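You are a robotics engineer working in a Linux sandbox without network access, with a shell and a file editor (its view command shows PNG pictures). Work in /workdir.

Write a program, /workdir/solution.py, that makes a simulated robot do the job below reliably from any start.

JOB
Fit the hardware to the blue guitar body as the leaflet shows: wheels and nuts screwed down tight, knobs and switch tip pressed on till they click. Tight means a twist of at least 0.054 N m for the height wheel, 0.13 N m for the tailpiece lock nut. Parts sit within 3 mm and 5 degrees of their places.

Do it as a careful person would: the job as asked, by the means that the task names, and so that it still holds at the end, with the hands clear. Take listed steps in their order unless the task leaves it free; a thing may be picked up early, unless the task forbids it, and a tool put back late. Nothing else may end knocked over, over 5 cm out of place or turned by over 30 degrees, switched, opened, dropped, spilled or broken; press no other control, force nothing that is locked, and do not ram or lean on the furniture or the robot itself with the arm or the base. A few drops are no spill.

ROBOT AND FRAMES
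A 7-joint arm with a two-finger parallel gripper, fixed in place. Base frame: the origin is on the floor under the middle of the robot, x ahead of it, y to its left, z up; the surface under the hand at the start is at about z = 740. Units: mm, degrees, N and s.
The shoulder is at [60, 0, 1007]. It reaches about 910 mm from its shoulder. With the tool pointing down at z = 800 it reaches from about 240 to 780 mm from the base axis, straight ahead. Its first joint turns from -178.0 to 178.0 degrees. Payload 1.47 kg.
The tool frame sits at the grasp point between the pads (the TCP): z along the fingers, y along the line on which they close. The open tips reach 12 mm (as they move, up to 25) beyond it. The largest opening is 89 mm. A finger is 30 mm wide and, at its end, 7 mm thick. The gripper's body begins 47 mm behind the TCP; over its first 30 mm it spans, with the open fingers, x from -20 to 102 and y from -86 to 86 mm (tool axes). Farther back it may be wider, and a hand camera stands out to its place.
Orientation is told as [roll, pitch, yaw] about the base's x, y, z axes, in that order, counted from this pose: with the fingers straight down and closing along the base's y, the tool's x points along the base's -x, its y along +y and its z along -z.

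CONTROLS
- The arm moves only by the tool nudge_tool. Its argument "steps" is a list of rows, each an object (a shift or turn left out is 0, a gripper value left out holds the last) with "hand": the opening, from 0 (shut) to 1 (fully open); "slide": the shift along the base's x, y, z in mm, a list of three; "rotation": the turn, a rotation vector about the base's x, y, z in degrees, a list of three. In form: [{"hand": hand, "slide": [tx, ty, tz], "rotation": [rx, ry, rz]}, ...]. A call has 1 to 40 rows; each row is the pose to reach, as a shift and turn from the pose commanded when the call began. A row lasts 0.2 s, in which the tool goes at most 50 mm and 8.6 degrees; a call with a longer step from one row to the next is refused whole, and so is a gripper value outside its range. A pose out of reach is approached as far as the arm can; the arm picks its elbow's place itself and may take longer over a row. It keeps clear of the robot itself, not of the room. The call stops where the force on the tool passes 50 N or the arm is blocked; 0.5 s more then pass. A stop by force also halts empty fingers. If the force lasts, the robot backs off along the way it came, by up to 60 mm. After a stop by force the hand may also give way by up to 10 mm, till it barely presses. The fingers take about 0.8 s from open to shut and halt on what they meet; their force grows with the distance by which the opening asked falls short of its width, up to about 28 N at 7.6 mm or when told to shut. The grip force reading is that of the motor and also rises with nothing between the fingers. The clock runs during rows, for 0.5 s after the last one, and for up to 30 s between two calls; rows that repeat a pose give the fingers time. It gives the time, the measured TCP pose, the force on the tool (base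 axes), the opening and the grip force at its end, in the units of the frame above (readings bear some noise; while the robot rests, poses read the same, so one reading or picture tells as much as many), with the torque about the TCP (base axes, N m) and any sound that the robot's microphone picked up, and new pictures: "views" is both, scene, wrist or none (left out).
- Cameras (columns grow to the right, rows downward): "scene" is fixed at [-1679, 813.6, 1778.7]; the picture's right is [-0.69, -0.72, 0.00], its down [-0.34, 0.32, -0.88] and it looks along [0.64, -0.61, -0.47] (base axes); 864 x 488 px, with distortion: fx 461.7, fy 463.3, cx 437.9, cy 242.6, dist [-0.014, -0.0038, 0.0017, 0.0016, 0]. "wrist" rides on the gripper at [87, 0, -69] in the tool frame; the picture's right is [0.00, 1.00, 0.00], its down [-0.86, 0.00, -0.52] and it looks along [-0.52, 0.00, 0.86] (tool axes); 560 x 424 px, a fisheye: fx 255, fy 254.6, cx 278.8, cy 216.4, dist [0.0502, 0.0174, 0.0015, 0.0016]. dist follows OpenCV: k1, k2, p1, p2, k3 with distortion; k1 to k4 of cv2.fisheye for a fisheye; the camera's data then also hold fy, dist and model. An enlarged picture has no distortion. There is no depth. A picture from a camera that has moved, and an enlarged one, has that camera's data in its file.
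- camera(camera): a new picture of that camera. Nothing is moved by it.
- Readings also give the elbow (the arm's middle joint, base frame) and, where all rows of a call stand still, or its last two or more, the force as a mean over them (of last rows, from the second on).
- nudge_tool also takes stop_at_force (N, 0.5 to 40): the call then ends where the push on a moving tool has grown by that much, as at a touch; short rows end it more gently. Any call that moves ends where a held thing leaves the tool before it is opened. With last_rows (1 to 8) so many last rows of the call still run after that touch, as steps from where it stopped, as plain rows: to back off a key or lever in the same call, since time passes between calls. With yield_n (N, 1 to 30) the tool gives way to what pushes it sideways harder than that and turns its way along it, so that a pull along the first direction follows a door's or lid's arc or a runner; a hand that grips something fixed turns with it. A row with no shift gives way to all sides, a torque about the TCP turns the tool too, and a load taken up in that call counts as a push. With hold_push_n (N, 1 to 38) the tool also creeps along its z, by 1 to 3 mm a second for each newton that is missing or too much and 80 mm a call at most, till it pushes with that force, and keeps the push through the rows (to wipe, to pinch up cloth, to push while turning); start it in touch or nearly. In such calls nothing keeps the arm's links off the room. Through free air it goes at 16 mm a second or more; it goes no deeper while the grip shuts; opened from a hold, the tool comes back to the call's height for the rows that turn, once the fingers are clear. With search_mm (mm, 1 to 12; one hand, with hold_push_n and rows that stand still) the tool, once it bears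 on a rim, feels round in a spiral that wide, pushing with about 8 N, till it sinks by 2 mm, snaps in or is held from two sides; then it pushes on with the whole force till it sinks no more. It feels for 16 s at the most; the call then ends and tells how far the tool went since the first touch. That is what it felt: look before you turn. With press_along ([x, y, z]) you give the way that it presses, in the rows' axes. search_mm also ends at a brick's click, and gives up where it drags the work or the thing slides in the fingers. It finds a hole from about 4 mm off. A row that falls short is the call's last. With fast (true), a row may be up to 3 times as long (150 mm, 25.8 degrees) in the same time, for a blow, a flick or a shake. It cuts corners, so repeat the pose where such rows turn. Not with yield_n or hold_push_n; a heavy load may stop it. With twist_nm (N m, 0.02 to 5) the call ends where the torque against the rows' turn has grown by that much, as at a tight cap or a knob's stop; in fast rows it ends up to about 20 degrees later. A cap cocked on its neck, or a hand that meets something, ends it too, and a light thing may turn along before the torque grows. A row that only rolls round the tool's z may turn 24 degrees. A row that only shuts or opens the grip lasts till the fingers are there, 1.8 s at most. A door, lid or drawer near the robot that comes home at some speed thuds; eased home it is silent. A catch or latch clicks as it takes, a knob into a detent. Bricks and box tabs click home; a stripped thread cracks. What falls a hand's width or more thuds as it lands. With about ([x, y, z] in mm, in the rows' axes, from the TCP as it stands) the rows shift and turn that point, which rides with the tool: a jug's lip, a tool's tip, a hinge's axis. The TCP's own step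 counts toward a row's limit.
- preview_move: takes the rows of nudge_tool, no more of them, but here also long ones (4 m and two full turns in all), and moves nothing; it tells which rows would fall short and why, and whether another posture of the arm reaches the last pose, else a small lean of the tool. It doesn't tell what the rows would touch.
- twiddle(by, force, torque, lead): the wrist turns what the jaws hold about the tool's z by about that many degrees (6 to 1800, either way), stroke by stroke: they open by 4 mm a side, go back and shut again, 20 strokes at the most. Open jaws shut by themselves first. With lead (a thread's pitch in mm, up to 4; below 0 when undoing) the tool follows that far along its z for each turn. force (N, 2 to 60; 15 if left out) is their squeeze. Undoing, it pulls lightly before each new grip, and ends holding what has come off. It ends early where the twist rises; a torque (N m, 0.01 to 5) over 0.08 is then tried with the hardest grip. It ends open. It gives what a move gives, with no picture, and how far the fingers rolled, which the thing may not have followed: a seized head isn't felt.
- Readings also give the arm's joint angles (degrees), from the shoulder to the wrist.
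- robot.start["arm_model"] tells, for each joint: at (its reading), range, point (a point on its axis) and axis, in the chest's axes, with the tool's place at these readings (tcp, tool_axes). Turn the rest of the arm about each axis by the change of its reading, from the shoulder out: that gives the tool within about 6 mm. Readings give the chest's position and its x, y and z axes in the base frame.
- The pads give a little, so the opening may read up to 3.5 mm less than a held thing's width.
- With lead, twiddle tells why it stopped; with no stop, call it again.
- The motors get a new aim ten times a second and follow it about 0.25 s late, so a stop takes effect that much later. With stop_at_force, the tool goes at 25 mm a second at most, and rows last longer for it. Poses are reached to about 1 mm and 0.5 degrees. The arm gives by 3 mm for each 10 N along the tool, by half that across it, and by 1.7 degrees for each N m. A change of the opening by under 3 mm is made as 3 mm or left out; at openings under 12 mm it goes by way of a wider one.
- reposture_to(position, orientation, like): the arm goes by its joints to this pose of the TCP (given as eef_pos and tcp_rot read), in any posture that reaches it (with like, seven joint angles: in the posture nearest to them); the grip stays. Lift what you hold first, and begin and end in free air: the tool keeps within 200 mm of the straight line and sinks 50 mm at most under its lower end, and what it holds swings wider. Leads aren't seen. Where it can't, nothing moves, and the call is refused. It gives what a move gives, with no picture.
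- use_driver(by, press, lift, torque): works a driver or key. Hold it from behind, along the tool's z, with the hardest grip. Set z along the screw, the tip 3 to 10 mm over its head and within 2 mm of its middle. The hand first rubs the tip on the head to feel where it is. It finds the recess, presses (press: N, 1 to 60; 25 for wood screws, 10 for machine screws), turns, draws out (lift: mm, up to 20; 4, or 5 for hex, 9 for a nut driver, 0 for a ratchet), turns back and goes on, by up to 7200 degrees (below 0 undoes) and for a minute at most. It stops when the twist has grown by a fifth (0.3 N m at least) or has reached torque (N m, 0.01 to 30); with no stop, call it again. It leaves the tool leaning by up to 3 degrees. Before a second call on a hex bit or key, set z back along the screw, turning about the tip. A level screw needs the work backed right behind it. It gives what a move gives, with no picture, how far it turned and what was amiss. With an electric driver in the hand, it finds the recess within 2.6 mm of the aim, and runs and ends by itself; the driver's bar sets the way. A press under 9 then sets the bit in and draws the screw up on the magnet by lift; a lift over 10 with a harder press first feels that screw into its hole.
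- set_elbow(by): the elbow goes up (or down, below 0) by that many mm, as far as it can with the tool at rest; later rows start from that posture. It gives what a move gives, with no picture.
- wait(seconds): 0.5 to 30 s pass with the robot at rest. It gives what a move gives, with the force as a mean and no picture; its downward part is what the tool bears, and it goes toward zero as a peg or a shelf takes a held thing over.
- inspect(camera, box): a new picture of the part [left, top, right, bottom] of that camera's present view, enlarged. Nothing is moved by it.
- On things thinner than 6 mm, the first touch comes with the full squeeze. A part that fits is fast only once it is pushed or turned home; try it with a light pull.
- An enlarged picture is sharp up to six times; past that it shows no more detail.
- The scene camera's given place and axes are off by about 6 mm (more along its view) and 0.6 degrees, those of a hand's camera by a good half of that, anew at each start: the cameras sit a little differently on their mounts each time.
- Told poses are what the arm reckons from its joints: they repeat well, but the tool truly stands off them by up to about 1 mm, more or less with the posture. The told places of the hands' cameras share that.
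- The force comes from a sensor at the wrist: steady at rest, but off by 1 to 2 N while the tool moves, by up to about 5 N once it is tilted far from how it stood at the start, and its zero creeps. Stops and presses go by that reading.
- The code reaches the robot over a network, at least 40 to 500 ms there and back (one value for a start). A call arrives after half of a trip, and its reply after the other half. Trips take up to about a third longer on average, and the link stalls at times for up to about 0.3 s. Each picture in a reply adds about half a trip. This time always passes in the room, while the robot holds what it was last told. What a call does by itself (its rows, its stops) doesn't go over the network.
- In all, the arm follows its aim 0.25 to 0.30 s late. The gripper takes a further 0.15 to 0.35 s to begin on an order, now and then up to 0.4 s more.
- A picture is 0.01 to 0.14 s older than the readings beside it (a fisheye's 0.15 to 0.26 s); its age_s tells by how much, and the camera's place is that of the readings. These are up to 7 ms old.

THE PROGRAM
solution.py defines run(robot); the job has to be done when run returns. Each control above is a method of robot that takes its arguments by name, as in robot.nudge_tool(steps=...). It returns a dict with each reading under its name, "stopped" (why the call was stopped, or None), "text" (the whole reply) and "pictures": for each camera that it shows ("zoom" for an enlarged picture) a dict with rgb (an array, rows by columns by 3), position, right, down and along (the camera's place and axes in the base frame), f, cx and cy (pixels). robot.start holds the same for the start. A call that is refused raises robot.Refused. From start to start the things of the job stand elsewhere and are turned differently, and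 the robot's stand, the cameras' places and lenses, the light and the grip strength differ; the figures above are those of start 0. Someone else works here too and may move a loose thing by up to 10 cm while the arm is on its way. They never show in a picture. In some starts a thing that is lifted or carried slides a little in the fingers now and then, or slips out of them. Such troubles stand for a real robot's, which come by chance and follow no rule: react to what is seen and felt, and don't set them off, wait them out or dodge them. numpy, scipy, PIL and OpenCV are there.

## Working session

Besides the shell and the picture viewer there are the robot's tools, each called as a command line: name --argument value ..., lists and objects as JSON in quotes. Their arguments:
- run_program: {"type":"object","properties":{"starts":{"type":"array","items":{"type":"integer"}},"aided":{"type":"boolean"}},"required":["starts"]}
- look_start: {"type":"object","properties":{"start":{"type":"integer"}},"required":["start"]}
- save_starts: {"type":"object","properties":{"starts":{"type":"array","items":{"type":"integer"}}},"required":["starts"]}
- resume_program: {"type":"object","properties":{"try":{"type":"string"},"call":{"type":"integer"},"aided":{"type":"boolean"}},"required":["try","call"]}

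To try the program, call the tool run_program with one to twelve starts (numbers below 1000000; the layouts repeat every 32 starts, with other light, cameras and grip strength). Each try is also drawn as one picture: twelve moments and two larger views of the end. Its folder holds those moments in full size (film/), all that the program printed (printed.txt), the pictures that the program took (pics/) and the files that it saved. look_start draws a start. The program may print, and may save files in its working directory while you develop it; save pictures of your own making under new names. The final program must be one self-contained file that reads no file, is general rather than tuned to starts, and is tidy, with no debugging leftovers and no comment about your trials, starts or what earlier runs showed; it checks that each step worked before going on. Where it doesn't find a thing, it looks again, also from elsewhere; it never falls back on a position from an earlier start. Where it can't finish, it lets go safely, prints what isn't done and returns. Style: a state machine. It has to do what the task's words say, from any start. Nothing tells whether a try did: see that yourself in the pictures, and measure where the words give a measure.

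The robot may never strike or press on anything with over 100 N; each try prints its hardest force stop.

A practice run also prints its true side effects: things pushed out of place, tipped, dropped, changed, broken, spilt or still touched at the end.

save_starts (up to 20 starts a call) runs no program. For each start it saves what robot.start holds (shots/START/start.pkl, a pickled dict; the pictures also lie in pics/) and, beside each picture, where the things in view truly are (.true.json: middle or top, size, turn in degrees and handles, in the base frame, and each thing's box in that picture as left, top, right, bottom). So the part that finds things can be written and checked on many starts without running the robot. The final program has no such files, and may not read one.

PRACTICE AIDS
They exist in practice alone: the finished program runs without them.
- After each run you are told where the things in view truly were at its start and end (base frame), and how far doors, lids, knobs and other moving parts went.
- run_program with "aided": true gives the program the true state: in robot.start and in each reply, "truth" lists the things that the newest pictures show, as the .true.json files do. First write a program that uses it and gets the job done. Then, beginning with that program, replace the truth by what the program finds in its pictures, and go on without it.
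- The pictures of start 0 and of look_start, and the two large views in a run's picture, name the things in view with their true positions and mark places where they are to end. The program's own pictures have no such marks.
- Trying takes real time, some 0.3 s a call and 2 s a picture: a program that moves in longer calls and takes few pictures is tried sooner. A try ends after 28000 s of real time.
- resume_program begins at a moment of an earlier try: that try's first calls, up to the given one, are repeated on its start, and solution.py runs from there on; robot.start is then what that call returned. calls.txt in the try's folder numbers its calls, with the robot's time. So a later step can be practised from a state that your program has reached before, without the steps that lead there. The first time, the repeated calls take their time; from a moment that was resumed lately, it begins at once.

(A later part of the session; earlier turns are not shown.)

View /tmp/w.png

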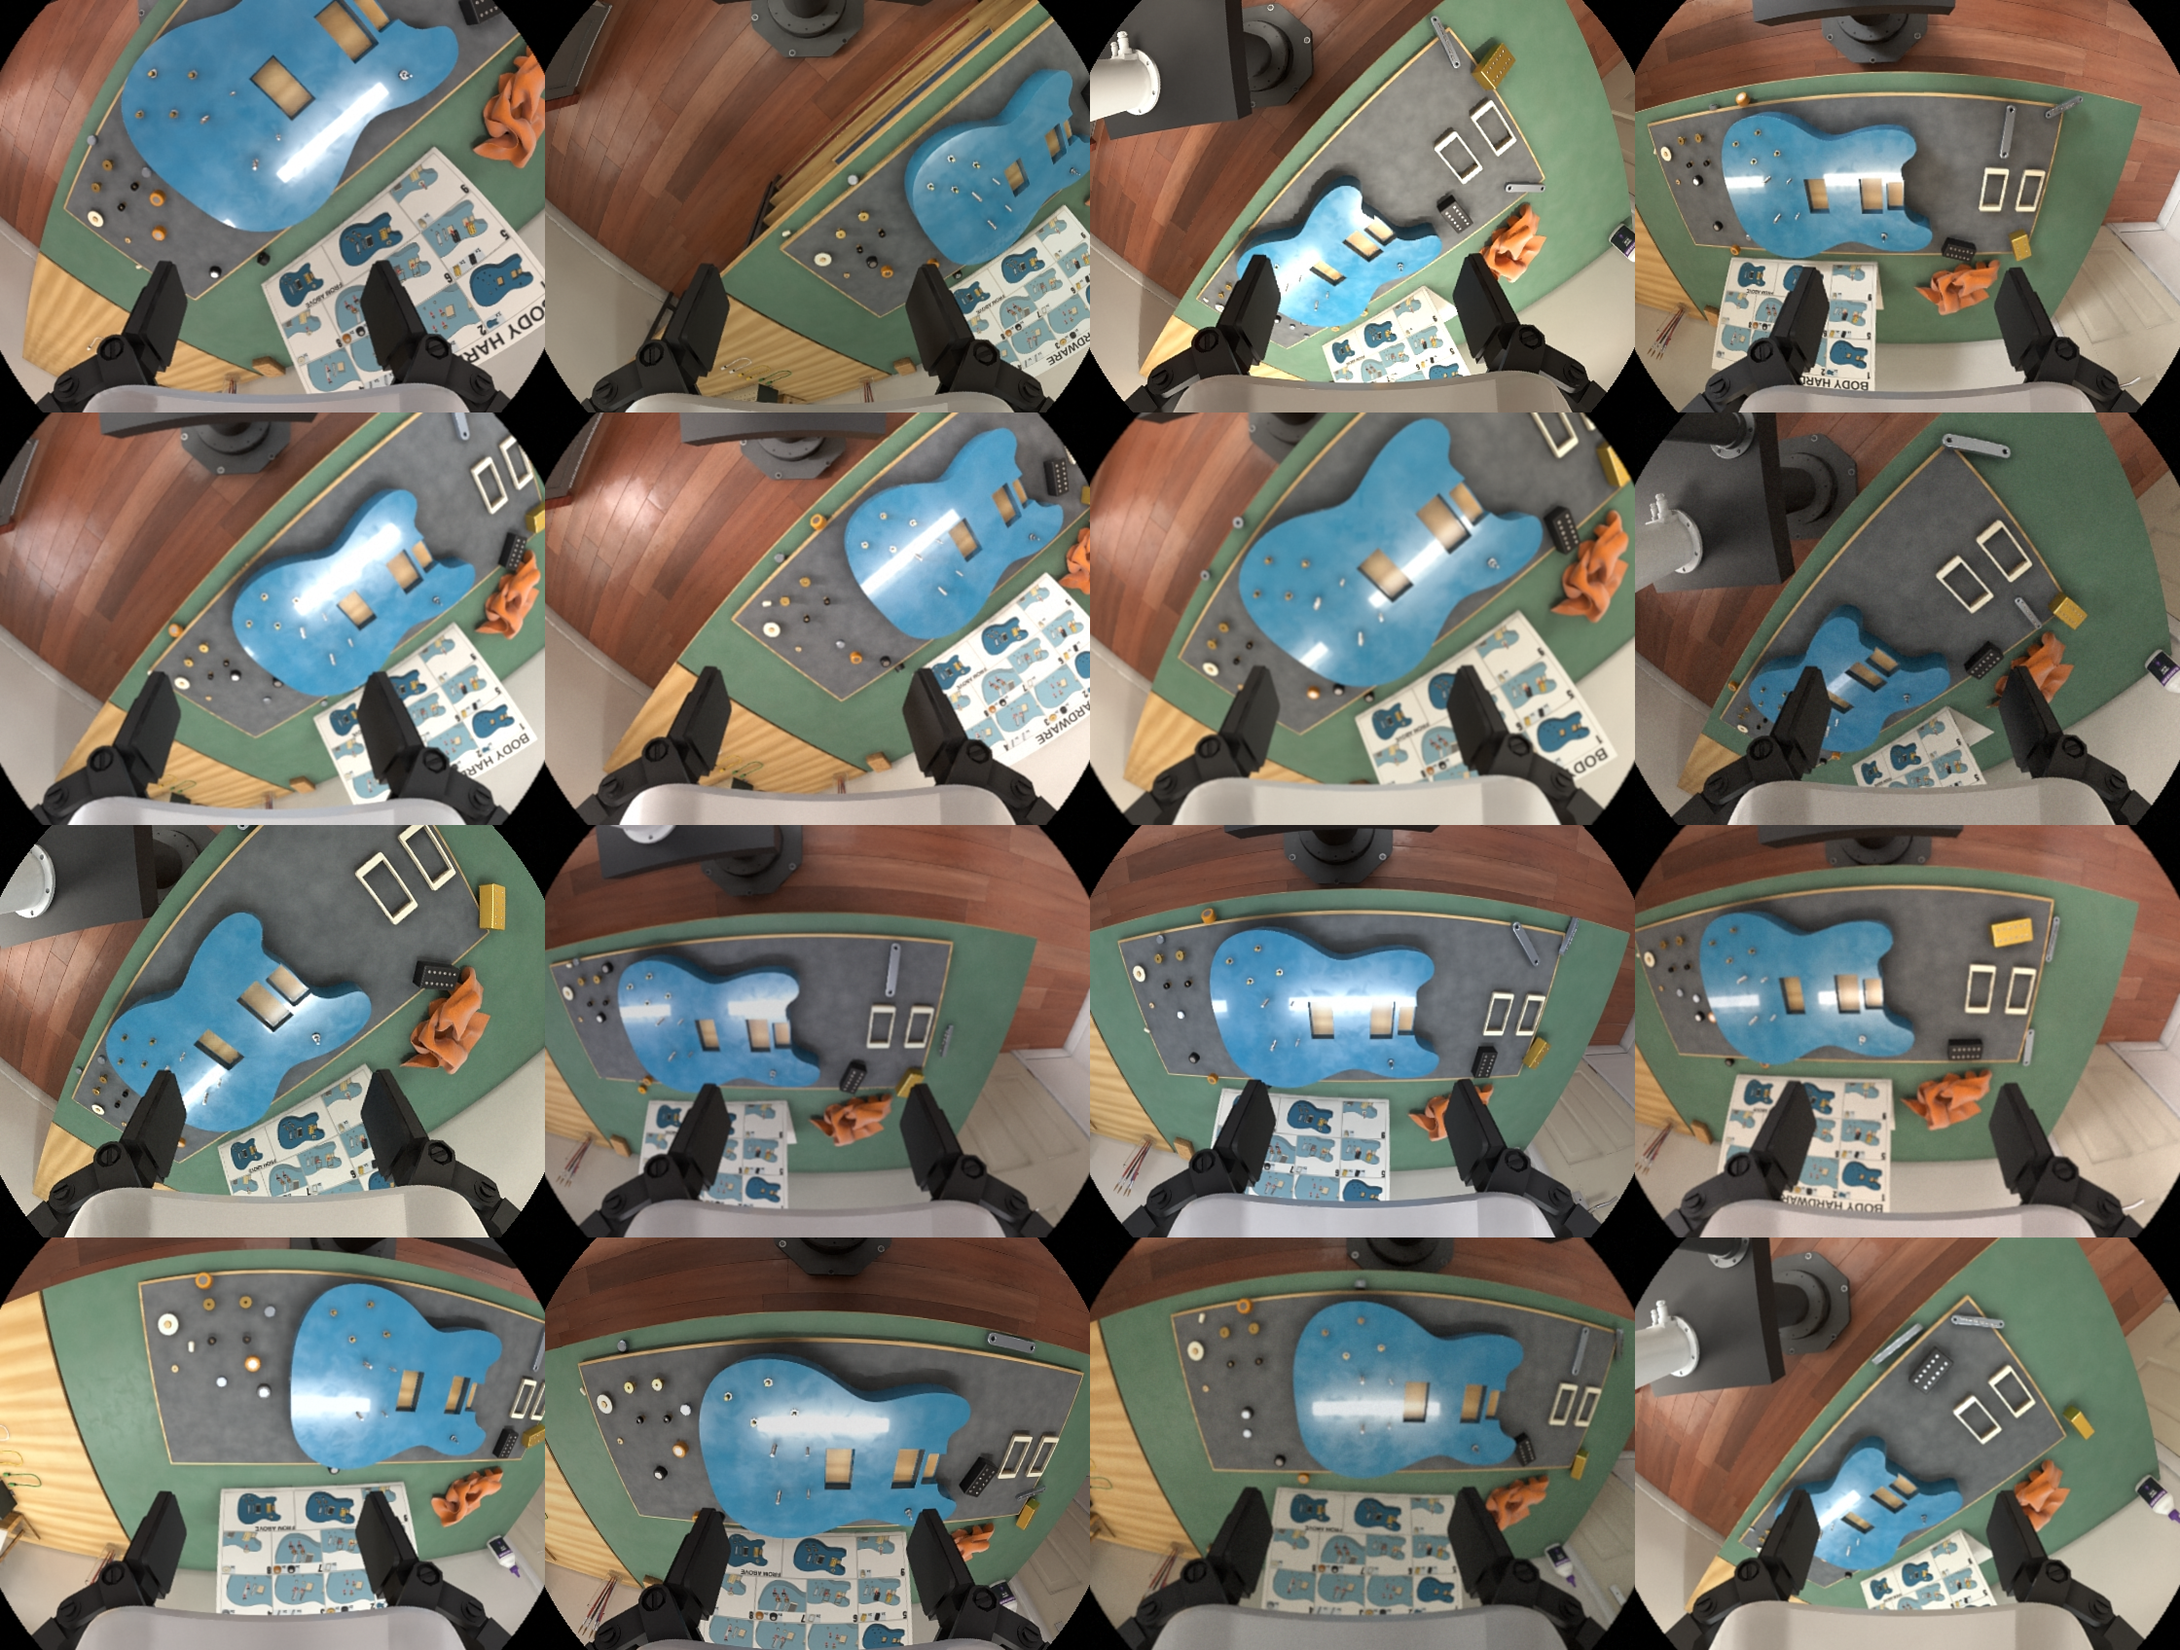

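View /tmp/s.png

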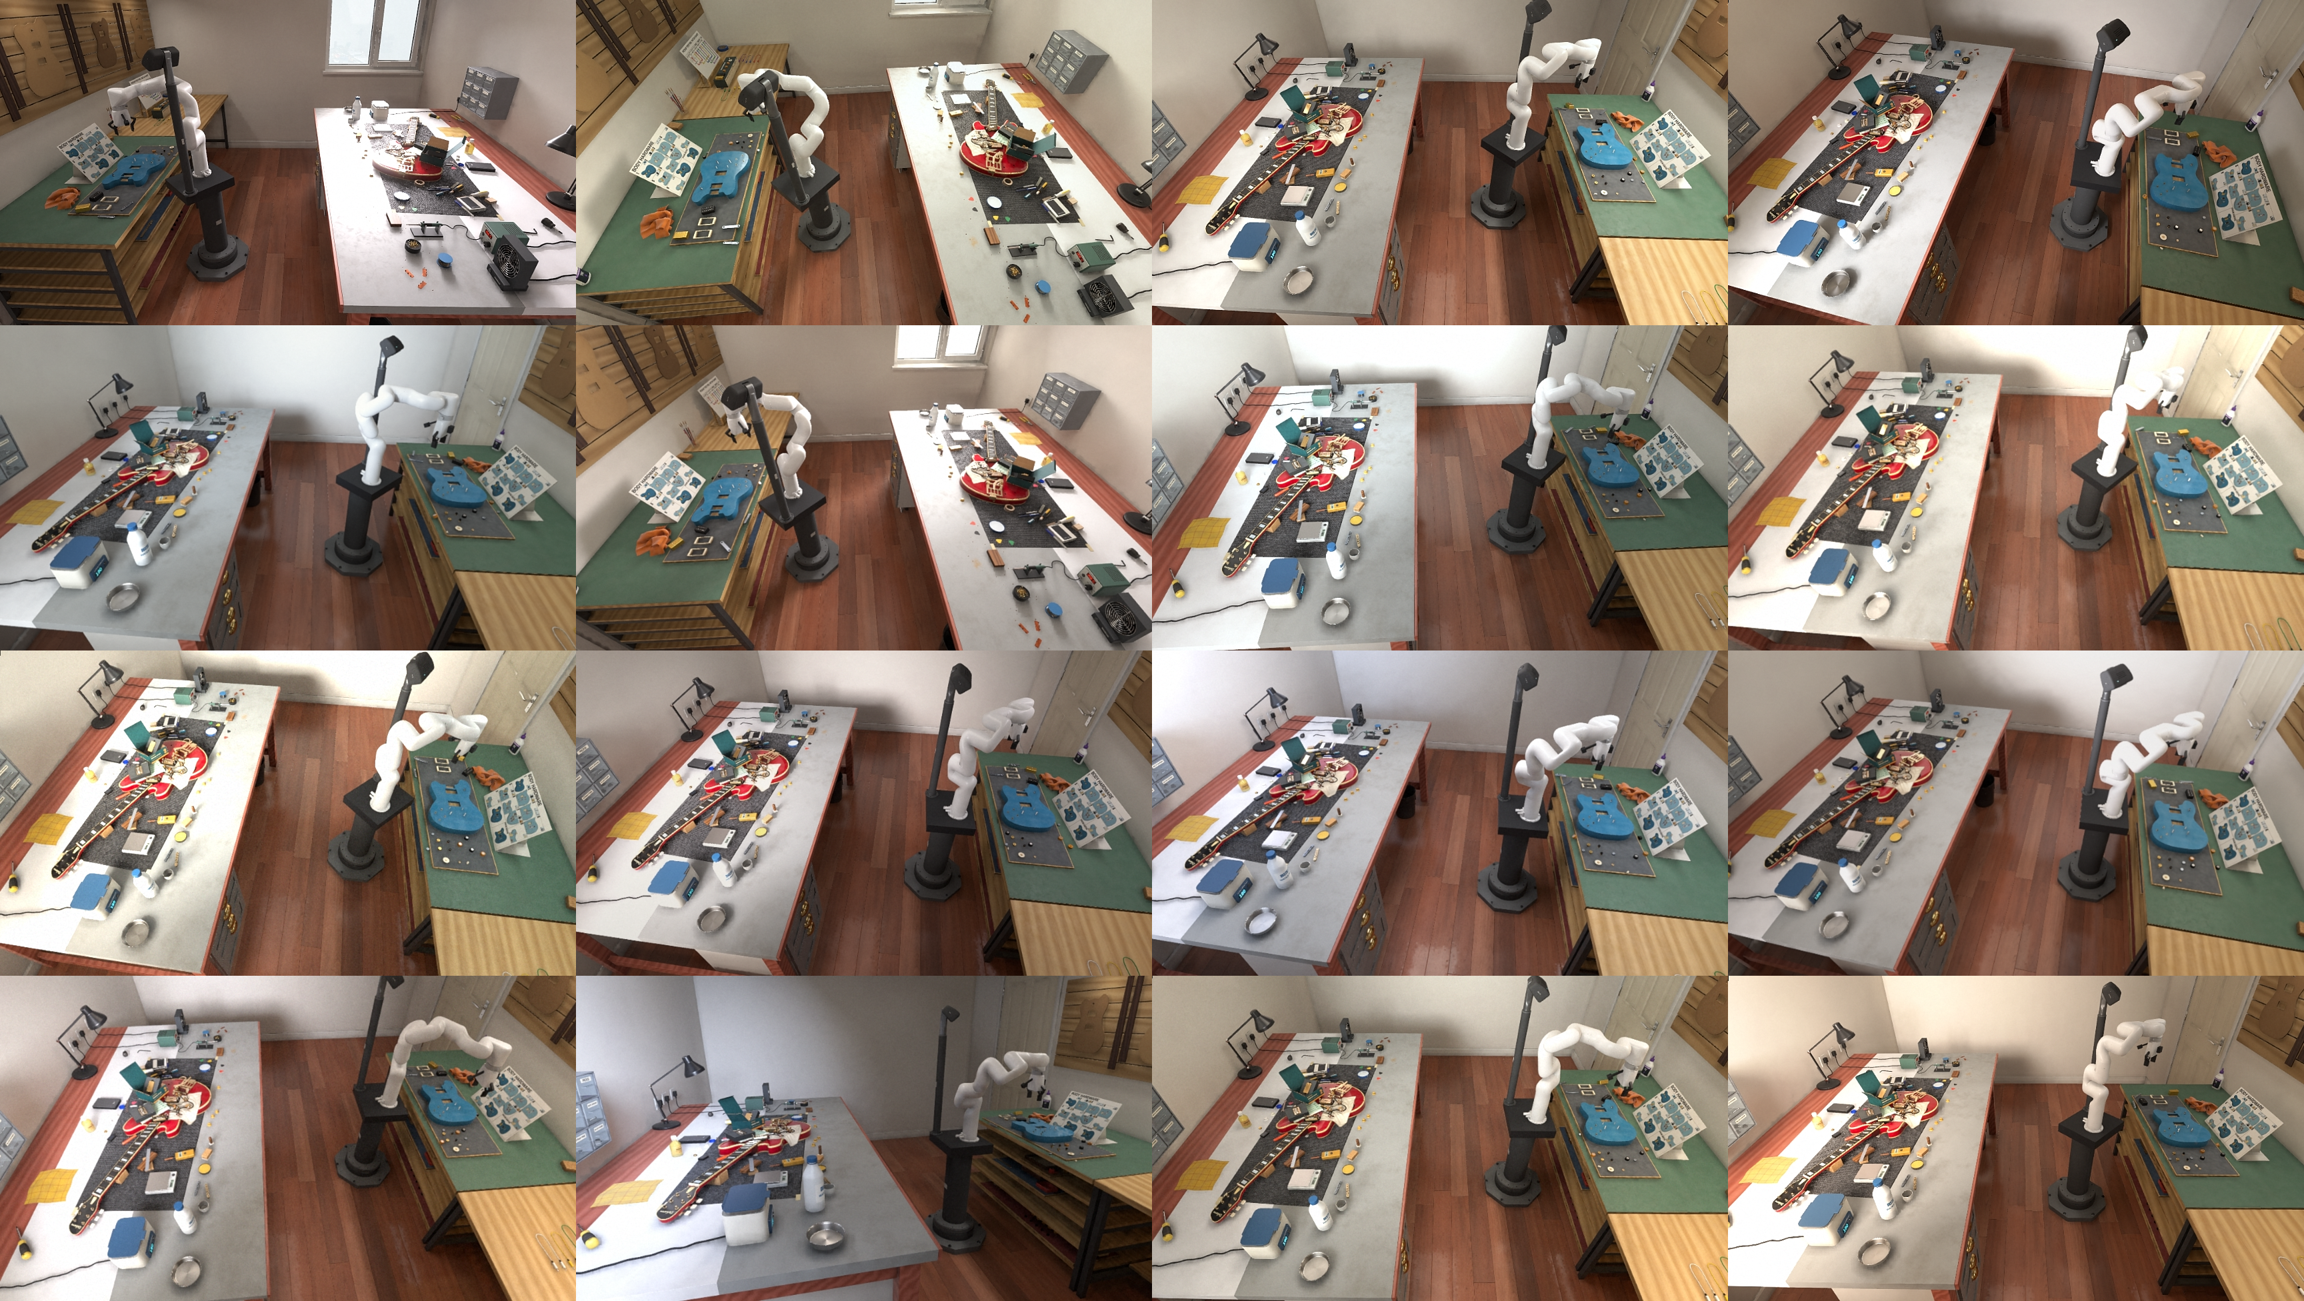

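```bash
cd /workdir; python3 -c "
import json,pickle
for i in (12,13):
    th={}
    for c in ['scene','wrist']:
        d=json.load(open(f'shots/{i}/pics/000_{c}.true.json'))
        for t in d['things']: th[(t['name'],tuple(t['centre']))]=t
    for k in sorted(th): 
        t=th[k]; print('   ',{a:b for a,b in t.items() if a!='box'})
    break
"
python3 -c "import scipy,cv2,PIL,numpy;print(scipy.__version__,cv2.__version__,PIL.__version__,numpy.__version__)"
cat > solution.py <<'E'
import numpy as np, pickle
from scipy.spatial.transform import Rotation as Rot
def run(robot):
    print(robot.start.keys())
    print(robot.start.get('truth'))
    r=robot.reposture_to(position=[600,-250,1080],orientation=[0,-12,0])
    print(r['text']); print(r.keys())
    r=robot.camera(camera='wrist')
    print(r['text']); print(r.keys())
    for b in ([100,0,460,270],[130,20,280,140],[280,20,430,140],[130,130,280,250],[280,130,430,250]):
        r=robot.inspect(camera='wrist',box=b)
        print(r['text']); z=r['pictures']['zoom']; print({k:(v if k!='rgb' else v.shape) for k,v in z.items()})
E
```

```text
    {'name': 'amber speed knob', 'centre': [274.0, -402.0, 760.0], 'size': [25.0, 25.0, 14.0], 'yaw': -1.0, 'tilt': 0, 'foot_top_z': [753.0, 767.0]}
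    {'name': 'amber speed knob', 'centre': [407.0, -332.0, 760.0], 'size': [25.0, 25.0, 14.0], 'yaw': -46.0, 'tilt': 0, 'foot_top_z': [753.0, 767.0]}
    {'name': 'black humbucker', 'centre': [551.0, 260.0, 766.0], 'size': [38.0, 70.0, 27.0], 'yaw': -90.0, 'tilt': 0, 'foot_top_z': [753.0, 780.0]}
    {'name': 'black speed knob', 'centre': [455.0, -315.0, 760.0], 'size': [25.0, 25.0, 14.0], 'yaw': -117.0, 'tilt': 0, 'foot_top_z': [753.0, 767.0]}
    {'name': 'gold humbucker', 'centre': [527.0, 368.0, 766.0], 'size': [38.0, 70.0, 27.0], 'yaw': -156.0, 'tilt': 0, 'foot_top_z': [753.0, 780.0]}
    {'name': 'height wheel', 'centre': [311.0, -395.0, 764.0], 'size': [18.0, 18.0, 7.0], 'yaw': -90.0, 'tilt': 0, 'foot_top_z': [761.0, 768.0]}
    {'name': 'height wheel', 'centre': [311.0, -340.0, 764.0], 'size': [18.0, 18.0, 7.0], 'yaw': -90.0, 'tilt': 0, 'foot_top_z': [761.0, 768.0]}
    {'name': 'pickup ring', 'centre': [436.0, 260.0, 764.0], 'size': [46.0, 91.0, 7.0], 'yaw': -90.0, 'tilt': 0, 'foot_top_z': [761.0, 768.0]}
    {'name': 'pickup ring', 'centre': [436.0, 340.0, 764.0], 'size': [46.0, 91.0, 7.0], 'yaw': -90.0, 'tilt': 0, 'foot_top_z': [761.0, 768.0]}
    {'name': 'saddle bridge', 'centre': [319.0, 354.0, 760.0], 'size': [13.0, 86.0, 14.0], 'yaw': 31.0, 'tilt': 0, 'foot_top_z': [753.0, 766.0]}
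    {'name': 'switch ring', 'centre': [336.0, -465.0, 762.0], 'size': [34.0, 34.0, 2.0], 'yaw': -90.0, 'tilt': 0, 'foot_top_z': [761.0, 763.0]}
    {'name': 'tailpiece', 'centre': [321.0, 270.0, 758.0], 'size': [18.0, 100.0, 11.0], 'yaw': -90.0, 'tilt': 0, 'foot_top_z': [753.0, 764.0]}
    {'name': 'tailpiece lock nut', 'centre': [326.0, -305.0, 758.0], 'size': [17.0, 17.0, 11.0], 'yaw': 107.0, 'tilt': 0, 'foot_top_z': [753.0, 764.0]}
    {'name': 'tailpiece lock nut', 'centre': [437.0, -385.0, 758.0], 'size': [17.0, 17.0, 11.0], 'yaw': -40.0, 'tilt': 0, 'foot_top_z': [753.0, 764.0]}
    {'name': 'tailpiece spacer', 'centre': [368.0, -395.0, 765.0], 'size': [13.0, 13.0, 8.0], 'yaw': -90.0, 'tilt': 0, 'foot_top_z': [761.0, 769.0]}
    {'name': 'tailpiece spacer', 'centre': [368.0, -340.0, 765.0], 'size': [13.0, 13.0, 8.0], 'yaw': -90.0, 'tilt': 0, 'foot_top_z': [761.0, 769.0]}
1.16.1 4.12.0 12.3.0 2.3.5
```

run_program --starts '[12]' --aided true

```text
start 12: the program ran to its end; ended at 3 s after 7 calls; force stops 0; side effects: none; picture: runs/003_start12/film.png
truly, at the start (base frame, mm): gold humbucker middle [527.0, 368.0, 766.0], turned -156.0 degrees; pickup ring middle [436.0, 340.0, 764.0], turned -90.0 degrees; black humbucker middle [551.0, 260.0, 766.0], turned -90.0 degrees; pickup ring middle [436.0, 260.0, 764.0], turned -90.0 degrees; saddle bridge middle [319.0, 354.0, 760.0], turned 31.0 degrees; tailpiece middle [321.0, 270.0, 758.0], turned -90.0 degrees; tailpiece spacer middle [368.0, -340.0, 765.0], turned -90.0 degrees; tailpiece spacer middle [368.0, -395.0, 765.0], turned -90.0 degrees; switch ring middle [336.0, -465.0, 762.0], turned -90.0 degrees; height wheel middle [311.0, -340.0, 764.0], turned -90.0 degrees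; tailpiece lock nut middle [326.0, -305.0, 758.0], turned 107.0 degrees; height wheel middle [311.0, -395.0, 764.0], turned -90.0 degrees; tailpiece lock nut middle [437.0, -385.0, 758.0], turned -40.0 degrees; amber speed knob middle [274.0, -402.0, 760.0], turned -1.0 degrees; amber speed knob middle [407.0, -332.0, 760.0], turned -46.0 degrees; black speed knob middle [455.0, -315.0, 760.0], turned -117.0 degrees
truly, at the end (base frame, mm): gold humbucker middle [527.0, 368.0, 766.0], turned -156.0 degrees; pickup ring middle [436.0, 340.0, 764.0], turned -90.0 degrees; black humbucker middle [551.0, 260.0, 766.0], turned -90.0 degrees; pickup ring middle [436.0, 260.0, 764.0], turned -90.0 degrees; saddle bridge middle [319.0, 354.0, 760.0], turned 31.0 degrees; tailpiece middle [321.0, 270.0, 758.0], turned -90.0 degrees; tailpiece spacer middle [368.0, -340.0, 765.0], turned -90.0 degrees; tailpiece spacer middle [368.0, -395.0, 765.0], turned -90.0 degrees; switch ring middle [336.0, -465.0, 762.0], turned -90.0 degrees; tailpiece lock nut middle [437.0, -385.0, 758.0], turned -40.0 degrees; amber speed knob middle [274.0, -402.0, 760.0], turned -1.0 degrees; amber speed knob middle [407.0, -332.0, 760.0], turned -46.0 degrees; black speed knob middle [455.0, -315.0, 760.0], turned -117.0 degrees; black speed knob middle [624.0, -173.0, 747.0], turned -66.0 degrees; switch tip middle [375.0, -431.0, 758.0], turned -95.0 degrees; guitar hardware leaflet middle [771.0, -201.0, 873.0], turned -88.0 degrees
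, {'name': 'amber speed knob', 'centre': [407.0, -332.0, 760.0], 'size': [25.0, 25.0, 14.0], 'yaw': -46.0, 'tilt': 0, 'foot_top_z': [753.0, 767.0]}, {'name': 'black speed knob', 'centre': [455.0, -315.0, 760.0], 'size': [25.0, 25.0, 14.0], 'yaw': -117.0, 'tilt': 0, 'foot_top_z': [753.0, 767.0]}]
time: 1.4
eef_pos: [600.6, -249.0, 1079.5]
tcp_rot: [0.0, -12.0, -0.1]
contact_force: [0.4, -0.1, 0.0]
wrist_torque: [0.01, 0.07, 0.0]
gripper_width: 88.7
finger_force: 0.2
joint angles: [-3.1, 16.1, -28.7, 83.2, 14.3, 72.4, 146.9]
elbow: [184.1, -31.9, 1275.9]
chest position: [-0.1, 0.0, 1006.8]
chest axes: [[1.0, 0.0002, 0.0], [-0.0002, 1.0, 0.0], [0.0, 0.0, 1.0]]
dict_keys(['stopped', 'text', 'time', 'eef_pos', 'tcp_rot', 'contact_force', 'wrist_torque', 'gripper_width', 'finger_force', 'joint angles', 'elbow', 'chest position', 'chest axes', 'truth', 'pictures'])
taken
dict_keys(['stopped', 'text', 'taken', 'truth', 'pictures'])
1.04 times; it has an f, cx and cy of its own
{'position': array([ 501. , -250.2, 1129.4]), 'right': array([ 1.e-03,  1.e+00, -3.e-04]), 'down': array([ 7.299e-01, -5.000e-04,  6.836e-01]), 'along': array([ 0.6836, -0.0009, -0.7299]), 'f': 265.1, 'cx': 277.2, 'cy': 415.9, 'age_s': 0.204, 'rgb': (560, 560, 3)}
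2.77 times; it has an f, cx and cy of its own
{'position': array([ 500.9, -250.2, 1129.5]), 'right': array([ 1.1e-03,  1.0e+00, -4.0e-04]), 'down': array([ 7.298e-01, -6.000e-04,  6.837e-01]), 'along': array([ 0.6837, -0.001 , -0.7298]), 'f': 707.6, 'cx': 555.8, 'cy': 756.2, 'age_s': 0.202, 'rgb': (560, 560, 3)}
2.76 times; it has an f, cx and cy of its own
{'position': array([ 500.9, -250.2, 1129.5]), 'right': array([ 1.2e-03,  1.0e+00, -4.0e-04]), 'down': array([ 7.297e-01, -6.000e-04,  6.838e-01]), 'along': array([ 0.6838, -0.001 , -0.7297]), 'f': 703.0, 'cx': -3.5, 'cy': 754.6, 'age_s': 0.2, 'rgb': (560, 560, 3)}
3.26 times; it has an f, cx and cy of its own
{'position': array([ 500.9, -250.2, 1129.5]), 'right': array([ 1.1e-03,  1.0e+00, -4.0e-04]), 'down': array([ 7.298e-01, -6.000e-04,  6.837e-01]), 'along': array([ 0.6837, -0.001 , -0.7298]), 'f': 831.2, 'cx': 555.8, 'cy': 380.6, 'age_s': 0.198, 'rgb': (560, 560, 3)}
3.24 times; it has an f, cx and cy of its own
{'position': array([ 500.9, -250.2, 1129.5]), 'right': array([ 1.1e-03,  1.0e+00, -4.0e-04]), 'down': array([ 7.298e-01, -6.000e-04,  6.837e-01]), 'along': array([ 0.6837, -0.001 , -0.7298]), 'f': 827.1, 'cx': -4.1, 'cy': 380.5, 'age_s': 0.21, 'rgb': (560, 560, 3)}
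```

```bash
cd /workdir; ls runs/003_start12 runs/003_start12/pics; cat runs/003_start12/calls.txt; python3 -c "
from PIL import Image
import glob,numpy as np
fs=sorted(glob.glob('runs/003_start12/pics/*zoom.png'))
I=[np.array(Image.open(f).convert('RGB'))[::-1,::-1] for f in fs]
Image.fromarray(np.vstack([np.hstack([I[4],I[3]]),np.hstack([I[2],I[1]])])).save('/tmp/a.png')
Image.fromarray(I[0]).save('/tmp/b.png')
"
```

```text
runs/003_start12:
calls.txt
film
film.png
pics
printed.txt
solution.py

runs/003_start12/pics:
000_scene.json
000_scene.png
000_wrist.json
000_wrist.png
002_wrist.json
002_wrist.png
003_zoom.json
003_zoom.png
004_zoom.json
004_zoom.png
005_zoom.json
005_zoom.png
006_zoom.json
006_zoom.png
007_zoom.json
007_zoom.png
1 1.4 s reposture_to
2 1.6 s camera
3 1.9 s inspect
4 2.2 s inspect
5 2.6 s inspect
6 2.9 s inspect
7 3.2 s inspect
```

View /tmp/a.png

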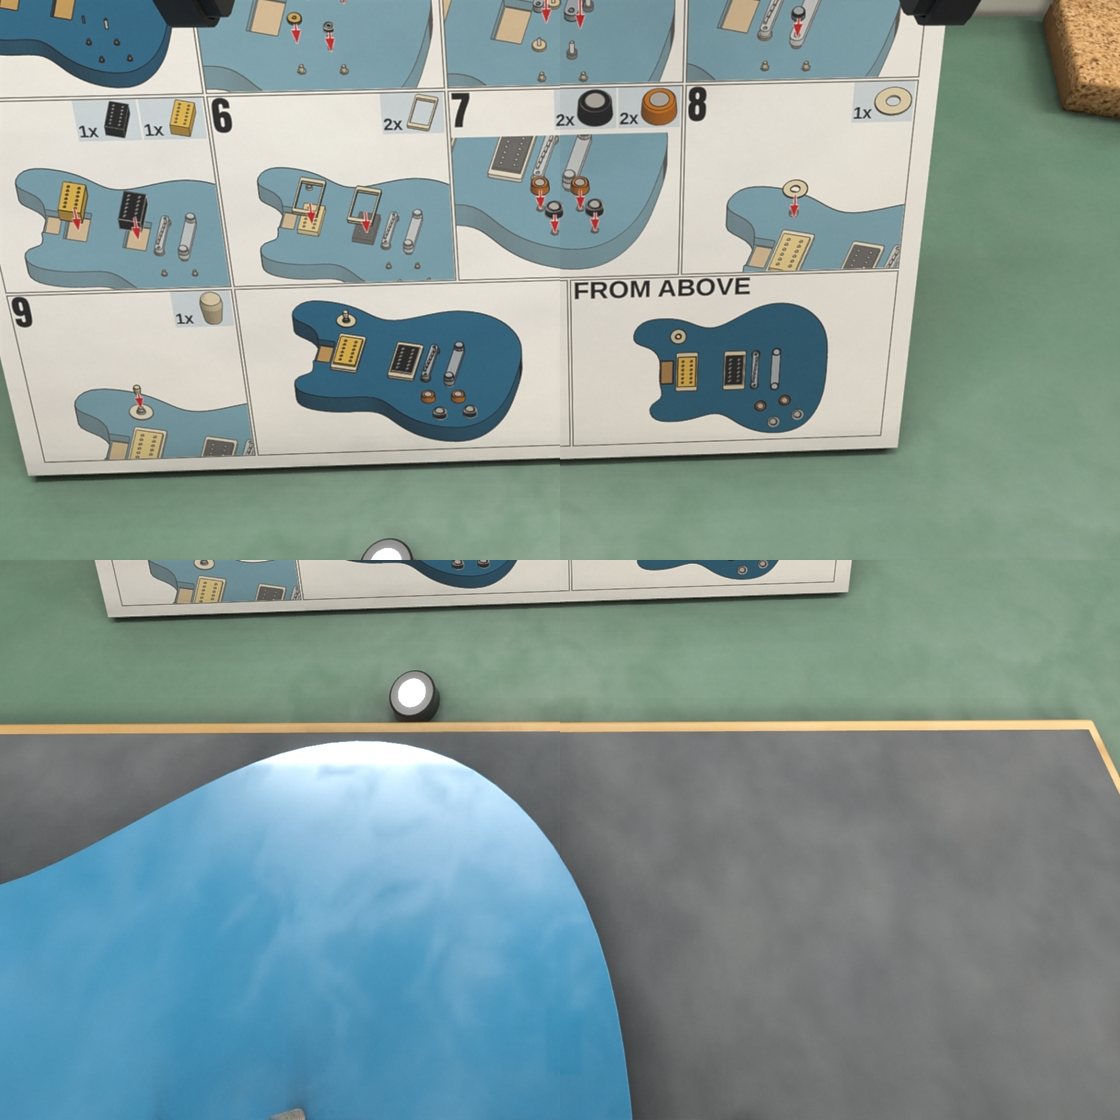

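View /tmp/b.png

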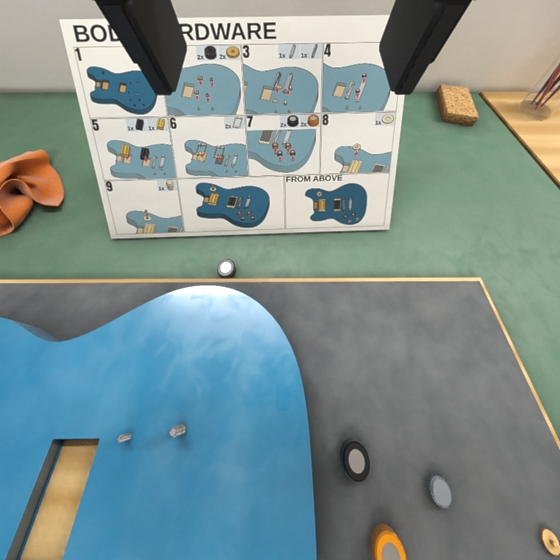

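```bash
cd /workdir; cat > solution.py <<'E'
import numpy as np, pickle
def run(robot):
    r=robot.reposture_to(position=[600,-205,1060],orientation=[0,-35,0])
    print(r['text']); print([t for t in r['truth'] if 'leaf' in t['name']])
    r=robot.camera(camera='wrist')
    for y in (60,130,200):
      for x in (130,205,280,355):
        r=robot.inspect(camera='wrist',box=[x-5,y-5,x+80,y+80])
E
```

```text
(no output)
```

run_program --starts '[12]' --aided true

```text
start 12: the program ran to its end; ended at 6 s after 14 calls; force stops 0; side effects: none; picture: runs/004_start12/film.png
truly, at the start (base frame, mm): gold humbucker middle [527.0, 368.0, 766.0], turned -156.0 degrees; pickup ring middle [436.0, 340.0, 764.0], turned -90.0 degrees; black humbucker middle [551.0, 260.0, 766.0], turned -90.0 degrees; pickup ring middle [436.0, 260.0, 764.0], turned -90.0 degrees; saddle bridge middle [319.0, 354.0, 760.0], turned 31.0 degrees; tailpiece middle [321.0, 270.0, 758.0], turned -90.0 degrees; tailpiece spacer middle [368.0, -340.0, 765.0], turned -90.0 degrees; tailpiece spacer middle [368.0, -395.0, 765.0], turned -90.0 degrees; switch ring middle [336.0, -465.0, 762.0], turned -90.0 degrees; height wheel middle [311.0, -340.0, 764.0], turned -90.0 degrees; tailpiece lock nut middle [326.0, -305.0, 758.0], turned 107.0 degrees; height wheel middle [311.0, -395.0, 764.0], turned -90.0 degrees; tailpiece lock nut middle [437.0, -385.0, 758.0], turned -40.0 degrees; amber speed knob middle [274.0, -402.0, 760.0], turned -1.0 degrees; amber speed knob middle [407.0, -332.0, 760.0], turned -46.0 degrees; black speed knob middle [455.0, -315.0, 760.0], turned -117.0 degrees
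truly, at the end (base frame, mm): gold humbucker middle [527.0, 368.0, 766.0], turned -156.0 degrees; pickup ring middle [436.0, 340.0, 764.0], turned -90.0 degrees; black humbucker middle [551.0, 260.0, 766.0], turned -90.0 degrees; pickup ring middle [436.0, 260.0, 764.0], turned -90.0 degrees; saddle bridge middle [319.0, 354.0, 760.0], turned 31.0 degrees; tailpiece middle [321.0, 270.0, 758.0], turned -90.0 degrees; switch ring middle [336.0, -465.0, 762.0], turned -90.0 degrees; amber speed knob middle [274.0, -402.0, 760.0], turned -1.0 degrees; amber speed knob middle [407.0, -332.0, 760.0], turned -46.0 degrees; black speed knob middle [455.0, -315.0, 760.0], turned -117.0 degrees; black speed knob middle [624.0, -173.0, 747.0], turned -66.0 degrees; guitar hardware leaflet middle [771.0, -201.0, 873.0], turned -88.0 degrees; guitar body middle [435.0, -66.0, 788.0], turned -90.0 degrees; body work board middle [436.0, -65.0, 752.0], turned -90.0 degrees
time: 1.8
eef_pos: [600.0, -204.7, 1060.5]
tcp_rot: [0.0, -35.0, 0.0]
contact_force: [0.2, 0.2, 0.0]
wrist_torque: [-0.02, 0.02, -0.01]
gripper_width: 88.7
finger_force: 0.2
joint angles: [-32.5, -2.5, 8.4, 117.1, 24.5, 35.1, 139.7]
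elbow: [97.1, -14.9, 1301.9]
chest position: [-0.1, 0.0, 1006.8]
chest axes: [[1.0, 0.0001, 0.0], [-0.0001, 1.0, 0.0], [0.0, 0.0, 1.0]]
[]
```

```bash
cd /workdir; cat > dev.py <<'E'
import numpy as np, json, glob, cv2, os
from PIL import Image
def load(path):
    d=json.load(open(path.replace('.png','.json')))
    d={k:(np.array(v) if isinstance(v,list) else v) for k,v in d.items()}
    d['rgb']=np.array(Image.open(path).convert('RGB'))
    return d
def montage(imgs,cols,out,scale=1.0,labels=None):
    imgs=[np.ascontiguousarray(i) for i in imgs]
    h=max(i.shape[0] for i in imgs); w=max(i.shape[1] for i in imgs)
    rows=(len(imgs)+cols-1)//cols
    M=np.zeros((rows*h,cols*w,3),np.uint8)
    for k,i in enumerate(imgs):
        if i.ndim==2: i=np.dstack([i]*3)
        M[k//cols*h:k//cols*h+i.shape[0],k%cols*w:k%cols*w+i.shape[1]]=i
    if scale!=1: M=cv2.resize(M,None,fx=scale,fy=scale,interpolation=cv2.INTER_AREA)
    if labels:
        for k,l in enumerate(labels):
            cv2.putText(M,str(l),(int(k%cols*w*scale)+3,int(k//cols*h*scale)+14),0,0.45,(255,255,0),1,cv2.LINE_AA)
    Image.fromarray(M).save(out)
E
python3 -c "
from dev import *
fs=sorted(glob.glob('runs/004_start12/pics/*zoom.png'))
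P=[load(f) for f in fs]
F=1400
M=np.zeros((1500,1900,3),np.uint8)
for p in P:
    s=F/p['f']
    A=np.array([[s,0,950-s*p['cx']],[0,s,1000-s*p['cy']]])
    w=cv2.warpAffine(p['rgb'],A,(1900,1500),flags=cv2.INTER_CUBIC); m=cv2.warpAffine(np.ones((560,560),np.uint8),A,(1900,1500),flags=0)
    m=cv2.erode(m,np.ones((5,5)))
    M[m>0]=w[m>0]
Image.fromarray(M[::-1,::-1]).save('/tmp/a.png')
"
```

```text
(no output)
```

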